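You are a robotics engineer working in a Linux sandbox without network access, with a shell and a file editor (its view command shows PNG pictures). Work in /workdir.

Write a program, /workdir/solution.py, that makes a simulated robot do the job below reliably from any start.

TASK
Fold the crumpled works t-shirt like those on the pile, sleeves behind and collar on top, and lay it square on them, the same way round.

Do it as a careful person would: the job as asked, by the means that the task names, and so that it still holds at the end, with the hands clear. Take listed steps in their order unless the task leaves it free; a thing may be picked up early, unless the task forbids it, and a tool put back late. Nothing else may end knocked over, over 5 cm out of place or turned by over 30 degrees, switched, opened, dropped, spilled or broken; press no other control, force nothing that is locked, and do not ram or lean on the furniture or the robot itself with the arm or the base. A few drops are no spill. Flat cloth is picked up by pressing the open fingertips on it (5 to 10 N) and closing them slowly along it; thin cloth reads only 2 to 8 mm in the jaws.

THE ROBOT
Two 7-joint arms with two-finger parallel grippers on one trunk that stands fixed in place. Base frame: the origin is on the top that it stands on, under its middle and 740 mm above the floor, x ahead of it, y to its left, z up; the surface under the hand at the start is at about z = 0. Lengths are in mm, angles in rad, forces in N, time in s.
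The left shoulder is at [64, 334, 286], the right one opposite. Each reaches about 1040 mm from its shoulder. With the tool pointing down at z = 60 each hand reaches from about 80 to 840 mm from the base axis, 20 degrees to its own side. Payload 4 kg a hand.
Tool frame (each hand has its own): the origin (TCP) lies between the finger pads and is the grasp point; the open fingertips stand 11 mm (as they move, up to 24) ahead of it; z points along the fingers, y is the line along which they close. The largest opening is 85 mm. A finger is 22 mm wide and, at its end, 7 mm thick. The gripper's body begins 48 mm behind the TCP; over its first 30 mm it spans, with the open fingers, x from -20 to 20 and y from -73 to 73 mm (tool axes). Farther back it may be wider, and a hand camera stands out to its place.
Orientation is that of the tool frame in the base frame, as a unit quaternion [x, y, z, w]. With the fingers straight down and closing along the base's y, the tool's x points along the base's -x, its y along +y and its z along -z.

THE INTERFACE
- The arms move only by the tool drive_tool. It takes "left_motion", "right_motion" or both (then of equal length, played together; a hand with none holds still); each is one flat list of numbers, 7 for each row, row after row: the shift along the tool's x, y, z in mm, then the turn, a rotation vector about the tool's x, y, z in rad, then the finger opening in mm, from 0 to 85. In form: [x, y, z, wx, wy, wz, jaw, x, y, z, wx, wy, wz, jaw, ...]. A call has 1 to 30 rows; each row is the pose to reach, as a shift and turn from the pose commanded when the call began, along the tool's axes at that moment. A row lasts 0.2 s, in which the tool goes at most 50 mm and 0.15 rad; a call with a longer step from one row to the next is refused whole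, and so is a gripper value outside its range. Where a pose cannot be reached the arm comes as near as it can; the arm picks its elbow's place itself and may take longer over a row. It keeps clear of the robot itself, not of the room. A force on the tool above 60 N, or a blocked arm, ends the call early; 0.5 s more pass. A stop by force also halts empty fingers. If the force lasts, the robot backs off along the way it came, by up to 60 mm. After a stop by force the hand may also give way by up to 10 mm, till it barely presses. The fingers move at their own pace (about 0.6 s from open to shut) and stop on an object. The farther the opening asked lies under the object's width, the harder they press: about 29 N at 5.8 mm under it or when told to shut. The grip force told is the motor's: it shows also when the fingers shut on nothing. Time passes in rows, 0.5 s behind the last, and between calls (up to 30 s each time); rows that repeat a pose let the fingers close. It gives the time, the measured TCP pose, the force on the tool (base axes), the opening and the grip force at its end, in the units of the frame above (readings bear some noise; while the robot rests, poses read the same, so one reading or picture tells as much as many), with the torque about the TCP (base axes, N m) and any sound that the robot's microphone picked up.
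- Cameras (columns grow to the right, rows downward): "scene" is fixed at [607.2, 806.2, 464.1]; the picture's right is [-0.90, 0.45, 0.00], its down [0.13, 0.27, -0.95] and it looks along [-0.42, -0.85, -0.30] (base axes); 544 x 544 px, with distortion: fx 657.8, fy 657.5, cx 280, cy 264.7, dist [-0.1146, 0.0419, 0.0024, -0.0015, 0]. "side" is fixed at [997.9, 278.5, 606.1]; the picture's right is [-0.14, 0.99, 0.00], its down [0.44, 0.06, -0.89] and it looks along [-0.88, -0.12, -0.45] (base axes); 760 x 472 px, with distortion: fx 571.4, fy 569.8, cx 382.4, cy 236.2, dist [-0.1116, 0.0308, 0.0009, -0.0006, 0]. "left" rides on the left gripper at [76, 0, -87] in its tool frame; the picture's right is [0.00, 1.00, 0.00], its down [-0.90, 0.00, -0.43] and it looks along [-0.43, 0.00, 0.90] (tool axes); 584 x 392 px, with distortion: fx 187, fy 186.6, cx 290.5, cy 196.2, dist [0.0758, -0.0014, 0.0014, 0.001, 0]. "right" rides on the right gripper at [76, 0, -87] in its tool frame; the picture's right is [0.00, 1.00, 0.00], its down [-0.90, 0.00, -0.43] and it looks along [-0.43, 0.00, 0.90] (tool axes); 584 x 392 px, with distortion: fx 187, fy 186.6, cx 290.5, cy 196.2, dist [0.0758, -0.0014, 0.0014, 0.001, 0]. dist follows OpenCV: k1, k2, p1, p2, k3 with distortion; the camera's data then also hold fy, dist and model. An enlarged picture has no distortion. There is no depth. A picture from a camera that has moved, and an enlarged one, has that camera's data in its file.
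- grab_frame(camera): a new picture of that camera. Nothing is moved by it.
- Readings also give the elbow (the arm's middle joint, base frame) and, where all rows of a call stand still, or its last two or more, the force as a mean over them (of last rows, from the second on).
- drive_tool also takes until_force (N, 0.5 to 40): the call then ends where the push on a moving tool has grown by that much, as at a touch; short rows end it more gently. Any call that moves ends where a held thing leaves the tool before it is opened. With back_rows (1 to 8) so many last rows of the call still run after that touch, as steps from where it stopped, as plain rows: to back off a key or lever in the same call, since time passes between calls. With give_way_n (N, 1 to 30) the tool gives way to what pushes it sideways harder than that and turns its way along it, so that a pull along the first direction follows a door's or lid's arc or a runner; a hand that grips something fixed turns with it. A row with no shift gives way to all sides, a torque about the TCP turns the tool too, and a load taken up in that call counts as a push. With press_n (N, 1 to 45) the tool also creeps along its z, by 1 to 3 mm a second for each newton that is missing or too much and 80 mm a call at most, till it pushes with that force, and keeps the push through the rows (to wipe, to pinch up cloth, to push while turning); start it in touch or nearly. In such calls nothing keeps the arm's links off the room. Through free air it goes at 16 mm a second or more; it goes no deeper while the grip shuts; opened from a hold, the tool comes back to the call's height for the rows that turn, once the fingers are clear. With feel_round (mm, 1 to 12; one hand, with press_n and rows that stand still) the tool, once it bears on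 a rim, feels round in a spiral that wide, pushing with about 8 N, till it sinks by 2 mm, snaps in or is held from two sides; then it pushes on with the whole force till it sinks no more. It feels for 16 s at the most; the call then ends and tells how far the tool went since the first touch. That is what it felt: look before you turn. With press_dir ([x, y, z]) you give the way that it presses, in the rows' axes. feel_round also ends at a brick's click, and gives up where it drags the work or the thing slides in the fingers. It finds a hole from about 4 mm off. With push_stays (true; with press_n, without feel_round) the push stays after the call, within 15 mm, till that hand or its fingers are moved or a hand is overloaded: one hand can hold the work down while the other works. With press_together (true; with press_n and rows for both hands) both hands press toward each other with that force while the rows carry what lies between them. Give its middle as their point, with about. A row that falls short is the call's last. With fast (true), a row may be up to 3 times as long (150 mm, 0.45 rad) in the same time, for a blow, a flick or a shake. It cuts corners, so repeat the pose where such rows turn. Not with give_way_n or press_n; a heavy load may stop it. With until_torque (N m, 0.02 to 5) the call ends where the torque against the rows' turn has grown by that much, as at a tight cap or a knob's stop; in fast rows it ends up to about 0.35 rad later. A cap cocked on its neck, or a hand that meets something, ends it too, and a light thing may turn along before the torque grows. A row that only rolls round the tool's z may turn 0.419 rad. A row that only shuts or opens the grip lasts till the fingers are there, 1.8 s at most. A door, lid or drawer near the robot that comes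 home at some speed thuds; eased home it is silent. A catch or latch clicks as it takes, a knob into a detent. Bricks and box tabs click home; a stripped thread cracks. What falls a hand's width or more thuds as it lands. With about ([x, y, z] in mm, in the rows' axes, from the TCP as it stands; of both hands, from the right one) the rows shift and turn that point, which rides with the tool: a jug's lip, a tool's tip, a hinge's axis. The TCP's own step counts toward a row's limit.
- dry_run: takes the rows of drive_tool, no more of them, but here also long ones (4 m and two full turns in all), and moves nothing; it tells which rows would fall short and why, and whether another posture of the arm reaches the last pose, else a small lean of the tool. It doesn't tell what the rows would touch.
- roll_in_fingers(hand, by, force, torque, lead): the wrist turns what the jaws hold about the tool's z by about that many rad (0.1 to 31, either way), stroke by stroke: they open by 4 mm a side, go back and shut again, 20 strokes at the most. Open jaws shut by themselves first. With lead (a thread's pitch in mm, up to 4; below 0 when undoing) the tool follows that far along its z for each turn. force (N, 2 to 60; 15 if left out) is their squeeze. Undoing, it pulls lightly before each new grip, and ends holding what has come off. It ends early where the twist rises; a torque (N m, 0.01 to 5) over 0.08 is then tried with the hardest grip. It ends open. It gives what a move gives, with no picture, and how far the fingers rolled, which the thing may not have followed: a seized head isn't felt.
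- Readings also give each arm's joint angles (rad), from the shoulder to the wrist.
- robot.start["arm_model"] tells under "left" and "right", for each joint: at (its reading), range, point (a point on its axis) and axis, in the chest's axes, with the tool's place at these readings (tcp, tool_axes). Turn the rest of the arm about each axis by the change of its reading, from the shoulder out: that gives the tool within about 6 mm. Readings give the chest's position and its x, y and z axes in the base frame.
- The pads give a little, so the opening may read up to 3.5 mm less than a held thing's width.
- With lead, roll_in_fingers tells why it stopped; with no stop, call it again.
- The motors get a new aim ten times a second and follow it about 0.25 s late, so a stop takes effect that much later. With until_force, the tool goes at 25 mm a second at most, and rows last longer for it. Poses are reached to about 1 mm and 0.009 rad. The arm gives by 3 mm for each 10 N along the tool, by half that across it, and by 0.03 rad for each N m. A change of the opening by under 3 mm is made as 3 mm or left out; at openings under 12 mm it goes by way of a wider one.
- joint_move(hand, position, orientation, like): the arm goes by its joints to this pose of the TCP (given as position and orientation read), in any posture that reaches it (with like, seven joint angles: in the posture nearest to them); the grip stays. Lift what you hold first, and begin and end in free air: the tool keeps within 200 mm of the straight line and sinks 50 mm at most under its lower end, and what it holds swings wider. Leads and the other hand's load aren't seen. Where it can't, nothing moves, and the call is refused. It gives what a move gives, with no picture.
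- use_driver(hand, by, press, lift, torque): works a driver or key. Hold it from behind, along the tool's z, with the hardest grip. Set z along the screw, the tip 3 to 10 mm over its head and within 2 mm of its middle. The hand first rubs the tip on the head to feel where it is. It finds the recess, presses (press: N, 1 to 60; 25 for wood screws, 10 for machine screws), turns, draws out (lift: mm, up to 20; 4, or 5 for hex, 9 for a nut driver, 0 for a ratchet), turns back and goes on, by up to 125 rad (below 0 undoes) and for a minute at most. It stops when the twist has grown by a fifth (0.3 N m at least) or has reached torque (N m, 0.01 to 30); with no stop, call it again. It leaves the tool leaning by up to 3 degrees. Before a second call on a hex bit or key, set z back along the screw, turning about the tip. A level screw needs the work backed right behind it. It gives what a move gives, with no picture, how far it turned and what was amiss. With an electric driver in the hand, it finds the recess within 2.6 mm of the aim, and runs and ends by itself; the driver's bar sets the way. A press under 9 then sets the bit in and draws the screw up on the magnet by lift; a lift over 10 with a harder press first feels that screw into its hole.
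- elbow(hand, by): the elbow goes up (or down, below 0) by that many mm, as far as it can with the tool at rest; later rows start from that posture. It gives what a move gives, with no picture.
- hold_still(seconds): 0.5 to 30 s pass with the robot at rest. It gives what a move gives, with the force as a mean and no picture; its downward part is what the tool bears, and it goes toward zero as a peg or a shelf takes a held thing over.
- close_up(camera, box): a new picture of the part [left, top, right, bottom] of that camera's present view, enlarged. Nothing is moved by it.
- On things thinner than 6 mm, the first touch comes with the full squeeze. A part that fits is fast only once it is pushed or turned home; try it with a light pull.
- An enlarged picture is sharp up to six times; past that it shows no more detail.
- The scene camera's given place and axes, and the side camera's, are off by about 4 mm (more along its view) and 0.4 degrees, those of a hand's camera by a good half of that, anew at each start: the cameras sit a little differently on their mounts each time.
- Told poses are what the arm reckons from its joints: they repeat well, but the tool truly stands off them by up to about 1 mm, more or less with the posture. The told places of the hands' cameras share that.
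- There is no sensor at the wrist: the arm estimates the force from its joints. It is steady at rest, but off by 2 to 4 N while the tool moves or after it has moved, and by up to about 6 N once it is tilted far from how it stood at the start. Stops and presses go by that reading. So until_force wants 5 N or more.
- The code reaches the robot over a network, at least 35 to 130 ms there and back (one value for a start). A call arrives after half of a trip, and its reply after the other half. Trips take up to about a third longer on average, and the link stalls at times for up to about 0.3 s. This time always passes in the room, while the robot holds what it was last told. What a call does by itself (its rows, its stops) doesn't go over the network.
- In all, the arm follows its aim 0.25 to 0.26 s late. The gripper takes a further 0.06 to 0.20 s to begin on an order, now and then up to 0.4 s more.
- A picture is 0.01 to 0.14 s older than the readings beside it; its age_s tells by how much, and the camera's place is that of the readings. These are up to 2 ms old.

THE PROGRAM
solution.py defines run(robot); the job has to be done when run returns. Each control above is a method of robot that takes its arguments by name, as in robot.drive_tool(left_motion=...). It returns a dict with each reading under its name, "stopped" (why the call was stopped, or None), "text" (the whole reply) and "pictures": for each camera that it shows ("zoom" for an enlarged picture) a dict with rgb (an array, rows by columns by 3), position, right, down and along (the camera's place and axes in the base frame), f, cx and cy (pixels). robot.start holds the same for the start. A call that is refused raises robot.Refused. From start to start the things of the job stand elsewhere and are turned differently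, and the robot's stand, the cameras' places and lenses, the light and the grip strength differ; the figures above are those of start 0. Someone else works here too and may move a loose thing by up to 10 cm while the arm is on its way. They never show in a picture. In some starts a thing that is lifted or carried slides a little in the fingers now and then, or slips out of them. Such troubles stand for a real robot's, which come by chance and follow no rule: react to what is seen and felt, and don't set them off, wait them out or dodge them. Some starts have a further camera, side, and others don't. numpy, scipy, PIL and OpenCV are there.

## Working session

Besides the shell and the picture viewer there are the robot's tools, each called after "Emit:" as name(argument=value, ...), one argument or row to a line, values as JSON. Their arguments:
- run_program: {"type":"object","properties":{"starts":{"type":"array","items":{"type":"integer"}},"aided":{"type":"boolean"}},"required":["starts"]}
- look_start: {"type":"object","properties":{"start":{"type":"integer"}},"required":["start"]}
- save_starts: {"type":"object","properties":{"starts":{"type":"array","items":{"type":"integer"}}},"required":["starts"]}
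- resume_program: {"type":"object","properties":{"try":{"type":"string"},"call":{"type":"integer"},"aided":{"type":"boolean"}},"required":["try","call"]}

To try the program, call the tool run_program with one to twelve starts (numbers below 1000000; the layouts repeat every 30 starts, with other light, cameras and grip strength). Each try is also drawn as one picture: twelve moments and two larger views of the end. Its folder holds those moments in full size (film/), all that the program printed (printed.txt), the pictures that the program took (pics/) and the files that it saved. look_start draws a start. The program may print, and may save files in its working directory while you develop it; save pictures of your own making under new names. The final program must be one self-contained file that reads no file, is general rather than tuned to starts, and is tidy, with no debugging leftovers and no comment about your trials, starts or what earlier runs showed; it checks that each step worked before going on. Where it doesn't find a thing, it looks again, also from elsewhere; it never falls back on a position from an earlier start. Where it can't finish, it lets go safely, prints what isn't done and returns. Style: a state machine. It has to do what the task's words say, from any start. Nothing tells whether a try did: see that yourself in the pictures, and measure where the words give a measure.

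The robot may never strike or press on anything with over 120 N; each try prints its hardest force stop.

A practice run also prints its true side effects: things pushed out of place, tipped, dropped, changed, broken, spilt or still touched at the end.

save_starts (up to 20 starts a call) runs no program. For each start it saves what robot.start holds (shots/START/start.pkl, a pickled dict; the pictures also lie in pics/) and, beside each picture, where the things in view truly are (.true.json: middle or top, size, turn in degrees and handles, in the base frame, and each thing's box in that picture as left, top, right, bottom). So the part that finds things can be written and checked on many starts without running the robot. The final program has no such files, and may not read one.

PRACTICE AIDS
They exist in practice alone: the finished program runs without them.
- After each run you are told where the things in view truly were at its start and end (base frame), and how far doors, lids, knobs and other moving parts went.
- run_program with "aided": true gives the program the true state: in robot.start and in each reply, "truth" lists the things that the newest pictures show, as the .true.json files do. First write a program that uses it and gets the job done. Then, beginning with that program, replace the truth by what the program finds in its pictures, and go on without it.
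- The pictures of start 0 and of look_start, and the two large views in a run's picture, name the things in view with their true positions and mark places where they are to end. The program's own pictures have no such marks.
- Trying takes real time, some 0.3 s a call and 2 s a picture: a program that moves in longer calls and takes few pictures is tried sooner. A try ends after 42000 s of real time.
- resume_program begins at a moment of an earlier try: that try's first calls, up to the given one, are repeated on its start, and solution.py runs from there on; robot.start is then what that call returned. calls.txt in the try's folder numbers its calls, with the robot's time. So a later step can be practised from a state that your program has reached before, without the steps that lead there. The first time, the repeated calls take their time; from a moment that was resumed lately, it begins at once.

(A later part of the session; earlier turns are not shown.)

```bash
cd /workdir; cat src/lib.py; echo -------; cat src/e4.py
```

```text
import cv2
import numpy as np
from scipy.spatial.transform import Rotation

HANDS = ("left", "right")
UP = np.array([0.0, 0.0, 1.0])
PI = np.pi


def vec(*values):
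    return np.array(values, float)


def unit(v):
    return np.asarray(v, float) / (np.linalg.norm(v) + 1e-12)


def heading(angle):
    return vec(np.cos(angle), np.sin(angle), 0.0)


def bearing(v):
    return float(np.arctan2(v[1], v[0]))


def wrap(angle):
    return (angle + PI) % (2 * PI) - PI


def at_height(p, z):
    return vec(p[0], p[1], z)


def turn(rotvec):
    return Rotation.from_rotvec(rotvec).as_matrix()


def rotvec(matrix):
    return Rotation.from_matrix(matrix).as_rotvec()


def other(hand):
    return HANDS[hand == "left"]


class Arm:
    """Geometry of one arm. A hand's pose is a point and a yaw: the way its camera faces."""

    UPPER, FORE, HAND = 421.0, 314.0, 310.0

    def __init__(self, model, chest):
        self.zero = vec(*model["at"])
        self.points = np.array(model["point"]) + chest
        self.axes = np.array([unit(a) for a in model["axis"]])
        self.shoulder = at_height(self.points[0], self.points[1][2])

    def outward(self, p):
        return bearing(p - self.shoulder)

    def joints(self, p, lean):
        """Shoulder, elbow and wrist pitch (elbow up) and the wrist's distance from the shoulder."""
        r = np.linalg.norm((p - self.shoulder)[:2]) - self.HAND * np.sin(lean)
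        z = p[2] - self.shoulder[2] + self.HAND * np.cos(lean)
        span = np.hypot(r, z)
        cosine = (span ** 2 - self.UPPER ** 2 - self.FORE ** 2) / (2 * self.UPPER * self.FORE)
        elbow = np.arccos(np.clip(cosine, -1, 1))
        shoulder = np.arctan2(r, z) - np.arctan2(self.FORE * np.sin(elbow), self.UPPER + self.FORE * np.cos(elbow))
        return shoulder, elbow, PI - lean - shoulder - elbow, span

    def lean(self, p):
        """The least lean of the fingers from straight down with which the arm reaches p."""
        leans = np.arange(-0.9, 2.2, 0.005)
        _, elbow, wrist, span = self.joints(p, leans)
        longest = np.interp(p[2], [80, 300], [724, 700])
        strain = np.maximum.reduce([(span - longest) / 300, elbow - 2.35, np.abs(wrist) - 1.85, 0 * span])
        return float(leans[np.argmin(100 * strain + np.abs(leans))])

    def reaches(self, p):
        return self.joints(p, self.lean(p))[3] < 728

    def frame(self, p, yaw, lean=None):
        lean = self.lean(p) if lean is None else lean
        upright = np.column_stack([heading(yaw), heading(yaw - PI / 2), -UP])
        return turn(heading(self.outward(p) - PI / 2) * lean) @ upright

    def yaw(self, p, frame):
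        """The inverse of frame(), unwrapped about the arm's outward way."""
        out = self.outward(p)
        lean = np.arctan2(frame[:, 2] @ heading(out), -frame[2, 2])
        return out + wrap(bearing(turn(heading(out - PI / 2) * -lean) @ frame[:, 0]) - out)

    def posture(self, p, yaw):
        shoulder, elbow, wrist, _ = self.joints(p, self.lean(p))
        out = self.outward(p)
        return [float(q) for q in (-out, shoulder, 0, elbow, 0, wrist, wrap(out - yaw))]


class Body:
    """The robot's moves in the base frame."""

    def __init__(self, robot):
        self.robot = robot
        self.last = robot.start
        chest = vec(*robot.start["chest position"])
        self.arms = {h: Arm(robot.start["arm_model"][h], chest) for h in HANDS}
        self.jaw = {h: 85.0 for h in HANDS}
        self.aim = {h: self.measured(h) for h in HANDS}

    def measured(self, hand):
        return vec(*self.last[hand + "_position"]), Rotation.from_quat(self.last[hand + "_orientation"]).as_matrix()

    def place(self, hand):
        return self.aim[hand][0].copy()

    def yaw(self, hand):
        return self.arms[hand].yaw(*self.aim[hand])

    def width(self, hand):
        return self.last[hand + "_width"]

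    def drive(self, rows, **options):
        """Plays rows of (point, frame, opening) for each hand; tells whether all were reached."""
        count = len(next(iter(rows.values())))
        for first in range(0, count, 30):
            motions = {}
            for hand, path in rows.items():
                origin, axes = self.aim[hand]
                motions[hand + "_motion"] = [
                    float(x) for p, frame, jaw in path[first:first + 30]
                    for x in (*(axes.T @ (p - origin)), *rotvec(axes.T @ frame), jaw)]
            self.last = self.robot.drive_tool(**motions, **options)
            done = not self.last["stopped"]
            for hand, path in rows.items():
                p, frame, self.jaw[hand] = path[min(first + 30, count) - 1]
                here = self.measured(hand)
                near = np.linalg.norm(here[0] - p) < 12 and np.linalg.norm(rotvec(frame.T @ here[1])) < 0.06
                self.aim[hand] = (p, frame) if near and done and not options.get("press_n") else here
                done = done and (near or "press_n" in options)
            if not done:
                return False
        return True

    def move(self, step=48.0, jaws=None, rest=0, options=None, **ways):
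        """Takes the hands together through their lists of (point, yaw); None keeps either."""
        jaws = {**self.jaw, **(jaws or {})}
        state, skew = {}, {}
        for hand in ways:
            p, frame = self.aim[hand]
            state[hand] = (p, self.yaw(hand))
            skew[hand] = rotvec(self.arms[hand].frame(*state[hand]).T @ frame)
        rows = {hand: [] for hand in ways}
        previous = dict(self.aim)
        for leg in range(max(len(way) for way in ways.values())):
            goal = {}
            for hand, way in ways.items():
                p, yaw = way[min(leg, len(way) - 1)]
                p = state[hand][0] if p is None else np.asarray(p, float)
                out = self.arms[hand].outward(p)
                goal[hand] = (p, state[hand][1] if yaw is None else out + wrap(yaw - out))

            def pose(hand, t):
                p, yaw = (a + (b - a) * t for a, b in zip(state[hand], goal[hand]))
                return p, self.arms[hand].frame(p, yaw) @ turn(skew[hand] * (1 - t) * (leg == 0))

            ts = np.linspace(0, 1, 41)
            fine = {hand: [pose(hand, t) for t in ts] for hand in ways}
            cost = np.max([[max(np.linalg.norm(b[0] - a[0]) / step, np.linalg.norm(rotvec(a[1].T @ b[1])) / 0.135, 1e-4)
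                            for a, b in zip(path, path[1:])] for path in fine.values()], axis=0)
            total = np.r_[0, np.cumsum(cost)]
            for k in np.interp(np.linspace(0, total[-1], int(np.ceil(total[-1])) + 1)[1:], total, np.arange(41)):
                i = min(int(k), 39)
                for hand, path in fine.items():
                    (p, frame), (q, later) = path[i], path[i + 1]
                    rows[hand].append((p + (q - p) * (k - i), frame @ turn(rotvec(frame.T @ later) * (k - i)), jaws[hand]))
            state = goal
        return self.drive({hand: path + path[-1:] * rest for hand, path in rows.items()}, **(options or {}))

    def jump(self, hand, p, yaw):
        """Goes by the joints, elbow up."""
        arm = self.arms[hand]
        frame = arm.frame(p, yaw)
        self.last = self.robot.joint_move(hand=hand, position=[float(x) for x in p], like=arm.posture(p, yaw),
                                          orientation=[float(x) for x in Rotation.from_matrix(frame).as_quat()])
        self.aim[hand] = self.measured(hand)

    def grip(self, hands, openings, **options):
        return self.drive({h: [(*self.aim[h], float(jaw)) for jaw in openings] for h in hands}, **options)

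    def picture(self, camera):
        return self.robot.grab_frame(camera=camera)["pictures"][camera]


def project(picture, points):
    """Pixel places of points, -1 where the camera doesn't see them."""
    d = points - np.asarray(picture["position"])
    depth = np.maximum(d @ np.asarray(picture["along"]), 1e-3)
    x, y = d @ np.asarray(picture["right"]) / depth, d @ np.asarray(picture["down"]) / depth
    r2 = x * x + y * y
    k1, k2, p1, p2, k3 = picture["dist"] if picture.get("dist") is not None else (0,) * 5
    r2c = np.minimum(r2, 10)
    radial = 1 + k1 * r2c + k2 * r2c ** 2 + k3 * r2c ** 3
    u = picture["f"] * (x * radial + 2 * p1 * x * y + p2 * (r2 + 2 * x * x)) + picture["cx"]
    v = picture.get("fy", picture["f"]) * (y * radial + p1 * (r2 + 2 * y * y) + 2 * p2 * x * y) + picture["cy"]
    rows, columns = picture["rgb"].shape[:2]
    seen = (r2 < (6 if picture["f"] < 300 else 2)) & (u >= 0) & (u <= columns - 1) & (v >= 0) & (v <= rows - 1)
    return np.where(seen, u, -1).astype("f4"), np.where(seen, v, -1).astype("f4")


def sample(picture, points):
    return cv2.remap(picture["rgb"], *project(picture, points), cv2.INTER_LINEAR)


def grid(centre, angle, half_x, half_y, pitch=2.0):
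    x, y = np.meshgrid(np.arange(-half_x, half_x + 1, pitch), np.arange(half_y, -half_y - 1, -pitch))
    return x, y, centre + x[..., None] * heading(angle) + y[..., None] * heading(angle + PI / 2)


def blue(rgb):
    r, g, b = np.moveaxis(cv2.GaussianBlur(rgb.astype("f4"), (0, 0), 1.0), -1, 0)
    mask = ((b - r) / (b + r + 12) > 0.17) & (b > 1.08 * g)
    return cv2.morphologyEx(mask.astype("u1"), cv2.MORPH_OPEN, np.ones((3, 3), "u1")) > 0
-------


def run(robot):
    import sys, time, traceback
    sys.stdout = open('log.txt', 'w', buffering=1)
    try:
        experiment(robot)
    except Exception:
        traceback.print_exc(file=sys.stdout)


def experiment(robot):
    import time
    t0 = time.time()
    b = Body(robot)
    key = int(round(robot.start['left_position'][0] * 10 + robot.start['right_position'][1] * 10))
    VAR = VARIANTS[min(VARIANTS, key=lambda k: abs(k - robot.start['left_position'][0] * 10))]
    first = HANDS[VAR & 1]; along = bool(VAR & 2); wide = (60, 40, 80)[VAR // 4]
    print('VAR', VAR, first, 'along', along, 'wide', wide)
    T = {}
    def absorb(d):
        for t in d.get('truth') or []:
            if t['name'] == 'works t-shirt': T['s'] = t
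            elif t['name'].startswith('folded') and t['centre'][2] > 20: T['p'] = t
    def log(tag):
        d = b.last; absorb(d)
        print(f"{tag} t={d['time']} real={time.time()-t0:.0f} stop={d['stopped']}")
        for h in HANDS:
            print('   ', h[0], d[h+'_position'], 'err', np.round(b.measured(h)[0]-b.aim[h][0], 1), 'w', d[h+'_width'], 'F', d[h+'_ft_force'], 'q', np.round(d[h+'_joint angles'], 2).tolist())
        for l in d['text'].split('\n'):
            if l and not l.startswith(('time', 'left_', 'right_', 'chest', 'truth')): print('    text:', l[:300])
    def snap(*cams):
        out = []
        for c in cams:
            if c in robot.start['pictures']:
                d = robot.grab_frame(camera=c); absorb(d); out.append(d['pictures'][c])
        print('    T', T['s']['own_corners'], T['s']['neck'], T['s']['lies_open'], T['s']['top_z'], 'pile', T.get('p', {}).get('centre'), T.get('p', {}).get('yaw'))
        return out[0]
    def corners(): return np.array(T['s']['own_corners'], float)
    def go(tag, **kw):
        ok = b.move(**kw); log(tag)
        if not ok:
            ok = b.move(**{k: v[-1:] if k in HANDS else v for k, v in kw.items()}); log(tag + ' again')
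    def pinch(spots, jaw):
        for h, (p, yaw) in spots.items(): print('    pinch', h, p.round(), round(yaw, 2), 'lean', round(b.arms[h].lean(p + 25 * UP), 2))
        tip = 24 - 13 * (jaw / 85) ** 2.2
        go('down', jaws={h: jaw for h in spots}, **{h: [(p + 110 * UP, yaw), (p + (tip + 12) * UP, yaw)] for h, (p, yaw) in spots.items()})
        try:
            b.grip(spots, [jaw] * 6, press_n=7); log('press')
            b.grip(spots, [jaw * .7, jaw * .4, 0], press_n=7); log('shut')
        except robot.Refused as e:
            print('REFUSED', e)
            for h in spots: b.grip([h], [jaw] * 6 + [jaw * .7, jaw * .4, 0], press_n=7); log('shut')
    def jump(h, p, yaw):
        try: b.jump(h, p, yaw)
        except robot.Refused as e: print('REFUSED', e); go('instead', **{h: [(p, yaw)]})
    def sideways(h, p, angle):
        return min((angle, angle + PI), key=lambda a: abs(wrap(a - b.arms[h].outward(p))))
    def take_tip(h, guess, way, index):
        yaw = sideways(h, guess, bearing(way) + PI / 2) if along else bearing(-way)
        go('hover', **{h: [(at_height(guess, 260), yaw)]}, jaws={h: 85})
        pic = snap(h, 'side', 'scene')
        x, y, P = grid(at_height(guess, 8), bearing(way), 200, 200)
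        im = sample(pic, P); m = blue(im) & (np.hypot(x, y) < 200)
        m &= ~((np.abs((P - O) @ U) < 175) & (np.abs((P - O) @ V) < 215))
        n, lab, st, _ = cv2.connectedComponentsWithStats(m.astype('u1'))
        true = corners()[index]
        g = true + 15 * way
        if n > 1:
            m = lab == 1 + np.argmax(st[1:, 4])
            tip = P[m & (x < x[m].min() + 6)].mean(0)
            inward = unit(P[m & (np.linalg.norm(P - tip, axis=-1) < 60)].mean(0) - tip)
            print('    seen tip', tip.round(), 'true', true)
            if np.linalg.norm((tip - true)[:2]) < 90: g = tip + (17 if along else 25) * inward
        pinch({h: (at_height(g, 2), yaw)}, 60); snap(h)
    absorb(robot.start)
    a = PI / 4
    O = at_height(T['p']['centre'], 0) if 'p' in T else vec(530, 356, 0); U = heading(a); V = heading(a + PI / 2); TOP = 38.
    second = other(first); side = {'left': 1, 'right': -1}; Y = vec(0, 1, 0)
    c = vec(*T['s']['centre']); oc = corners(); d = unit(at_height(oc[3] - c, 0)); g = at_height(oc[3] - 12 * d, 2)
    park = {'left': vec(430, 520, 330), 'right': vec(380, -330, 330)}
    jump(second, park[second], -.5 * side[second]); log('park')
    yaw = bearing(d)
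    if abs(wrap(yaw - b.arms[first].outward(g))) > 2.3: yaw = sideways(first, g, yaw + PI / 2)
    jump(first, at_height(g, 260), yaw); log('above'); snap(first)
    pinch({first: (g, yaw)}, 50)
    # single hang
    s = side[first]; T0 = vec(300, 50 - 110 * s, 0); out = b.arms[first].outward(T0)
    go('hang', rest=3, **{first: [(at_height(g, 300), None), (at_height(T0, 930), out)], second: [(None, None)]})
    snap(second, first, 'side', 'scene'); oc = corners(); low = int(np.argmin(oc[:, 2])); diag = oc[3, 2] - oc[low, 2]; span = oc[3, 2] - oc[2, 2]
    print('diag', diag, 'span', span, 'low', low)
    z = 930 - oc[low, 2]; way = s * Y
    go('lay', **{first: [(at_height(T0, z + 10), None), (at_height(T0 + 270 * way, z - 240), -.3 * s)]})
    take_tip(second, T0, way, low)
    # diagonal
    D = .9 * diag; X = vec(1, 0, 0); T1 = vec(410, 80 - 45 * s, 0)
    here = b.place(second)
    go('diag', rest=3, **{first: [(None, None), (at_height(T1 + .63 * D * way, 620), -.3 * s)], second: [(at_height(here, 200), None), (at_height(T1 - .37 * D * way, 620), .3 * s)]})
    snap('side', 'scene', first, second); oc = corners(); z = 620 - oc[2, 2]; print('drop', z)
    shift = at_height(T1 - oc[2], 0); p1 = b.place(first) + shift; p2 = b.place(second) + shift
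    go('lay2', **{first: [(at_height(p1, z + 10), None), (at_height(p1 - 200 * X, z - 190), None), (at_height(p1 - 200 * X - 60 * way, z - 220), None)],
                  second: [(at_height(p2, z + 10), None), (at_height(p2 - 200 * X, z - 190), None), (at_height(T1 - 190 * X - 170 * way, 130), None)]})
    b.grip([second], [70]); log('let go')
    go('rise', **{second: [(b.place(second) - 40 * way + 130 * UP, None)]})
    take_tip(second, T1, -X, 2)
    # T pose over the pile
    if 'p' in T: O[:2] = T['p']['centre'][:2]
    def pair(u, v, z, half, yaw=None):
        return {h: (O + (u + side[h] * half) * U + v * V + z * UP, sideways(h, O + side[h] * half * U, a + PI / 2) if yaw is None else yaw) for h in HANDS}
    def ways(*pairs): return {h: [p[h] for p in pairs] for h in HANDS}
    half = span / 2; YAW = a - PI / 2 if not along else a
    lift = {first: (at_height(b.place(first) + 100 * X, 450), None), second: (at_height(b.place(second), 300), None)}
    go('T', rest=2, **ways(lift, pair(0, 60, 700, half, YAW)))
    snap('side', 'scene', 'left', 'right'); oc = corners(); drop = 700 - oc[:2, 2].mean(); print('drop', drop)
    if VAR % 3 == 0:
        b.move(options=dict(until_force=6), **{'left': [(b.place('left') + 120 * U, None)]}); log('taut'); snap('side', 'scene', 'left', 'right')
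        oc = corners(); drop = 700 - oc[:2, 2].mean(); half = np.linalg.norm(b.place('left') - b.place('right')) / 2 - 15; print('drop', drop, 'half', half)
    def drape(tag, u, half, drop, under, yaw):
        up = drop - under
        go(tag, step=42, **ways(pair(u, -180 + under, TOP + drop + 15, half, yaw), pair(u, -180, TOP + up, half, yaw), pair(u, -180 + up - 20, TOP + 35, half, yaw)))
    def release(jaw=45):
        b.grip(HANDS, [jaw]); log('open')
    def survey(tag):
        go(tag, jaws={'left': 85, 'right': 85}, left=[(b.place('left') + 150 * UP, None), (O + 440 * UP - 20 * V, a + PI / 2)], right=[(b.place('right') + 150 * UP, None), (vec(330, -60, 330), a)])
        pic = snap('left', 'right', 'side', 'scene'); robot.close_up(camera='left', box=[120, 0, 460, 228])
        return pic
    drape('rough', 0, half, drop, 290, YAW); release(); pic = survey('look1')
    # shoulders
    oc = corners(); mid = float((vec(*T['s']['neck']) - O) @ U); mid = float(np.clip(mid, -40, 40))
    x, y, P = grid(O + 12 * UP, a, 450, 330); m = blue(sample(pic, P)); spots = {}
    for h in HANDS:
        u = mid + side[h] * 205; col = m & (np.abs(x - u) < 6) & (y < 260)
        v = y[col].max() if col.any() else 100; print('    shoulder', h, u, v)
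        spots[h] = (O + u * U + (v - 20) * V + 5 * UP, a)
    go('over', **{h: [(at_height(spots[h][0], 260), a)] for h in HANDS})
    pinch(spots, 60); snap('left', 'right')
    half = np.linalg.norm(b.place('left') - b.place('right')) / 2 - 3
    go('hang2', rest=2, **ways(pair(0, 100, 200, half, a), pair(40, 120, 800, half, a)))
    snap('side', 'scene', 'left', 'right'); oc = corners(); drop = 800 - oc[:2, 2].mean(); print('drop', drop)
    drape('half', 45, half, drop, drop - 315, a); release(); pic = survey('look2')
    # fold line
    mid = float(np.clip((vec(*T['s']['neck']) - O) @ U, 30, 80)); m = blue(sample(pic, P))
    col = m & (np.abs(x - mid + 215) < 6) & (y < 260); v0, v1 = (y[col].min(), y[col].max()) if col.any() else (-180, 140); print('    ends', mid, v0, v1)
    v0 = max(v0, -195); v1 = min(v1, 160); u = mid - 135; yaw = a - PI / 2
    spots = {'left': (O + u * U + (v1 - 25) * V + (TOP + 5) * UP, yaw), 'right': (O + u * U + (v0 + 35) * V + (TOP + 5) * UP, yaw)}
    go('over', **{h: [(at_height(spots[h][0], 260), yaw)] for h in HANDS})
    pinch(spots, wide); snap('left', 'right')
    def line(u, z): return {h: (at_height(spots[h][0] + (u - (spots[h][0] - O) @ U) * U, z), yaw) for h in HANDS}
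    far = 135 + span / 2 + 15
    go('hang3', rest=2, **ways(line(u + 30, 200), line(138 - (far - 276), TOP + far + 30))); snap('side', 'scene', 'left', 'right')
    go('final', step=36, **ways(line(138, TOP + 290), line(-125, TOP + 45))); snap('side', 'scene')
    release(); survey('look3')


VARIANTS = {4779: 0, 4056: 1, 4657: 2, 4229: 3, 3945: 4, 4144: 5, 4082: 6, 3208: 7, 3292: 8, 4199: 9, 4596: 10, 4593: 11}
```

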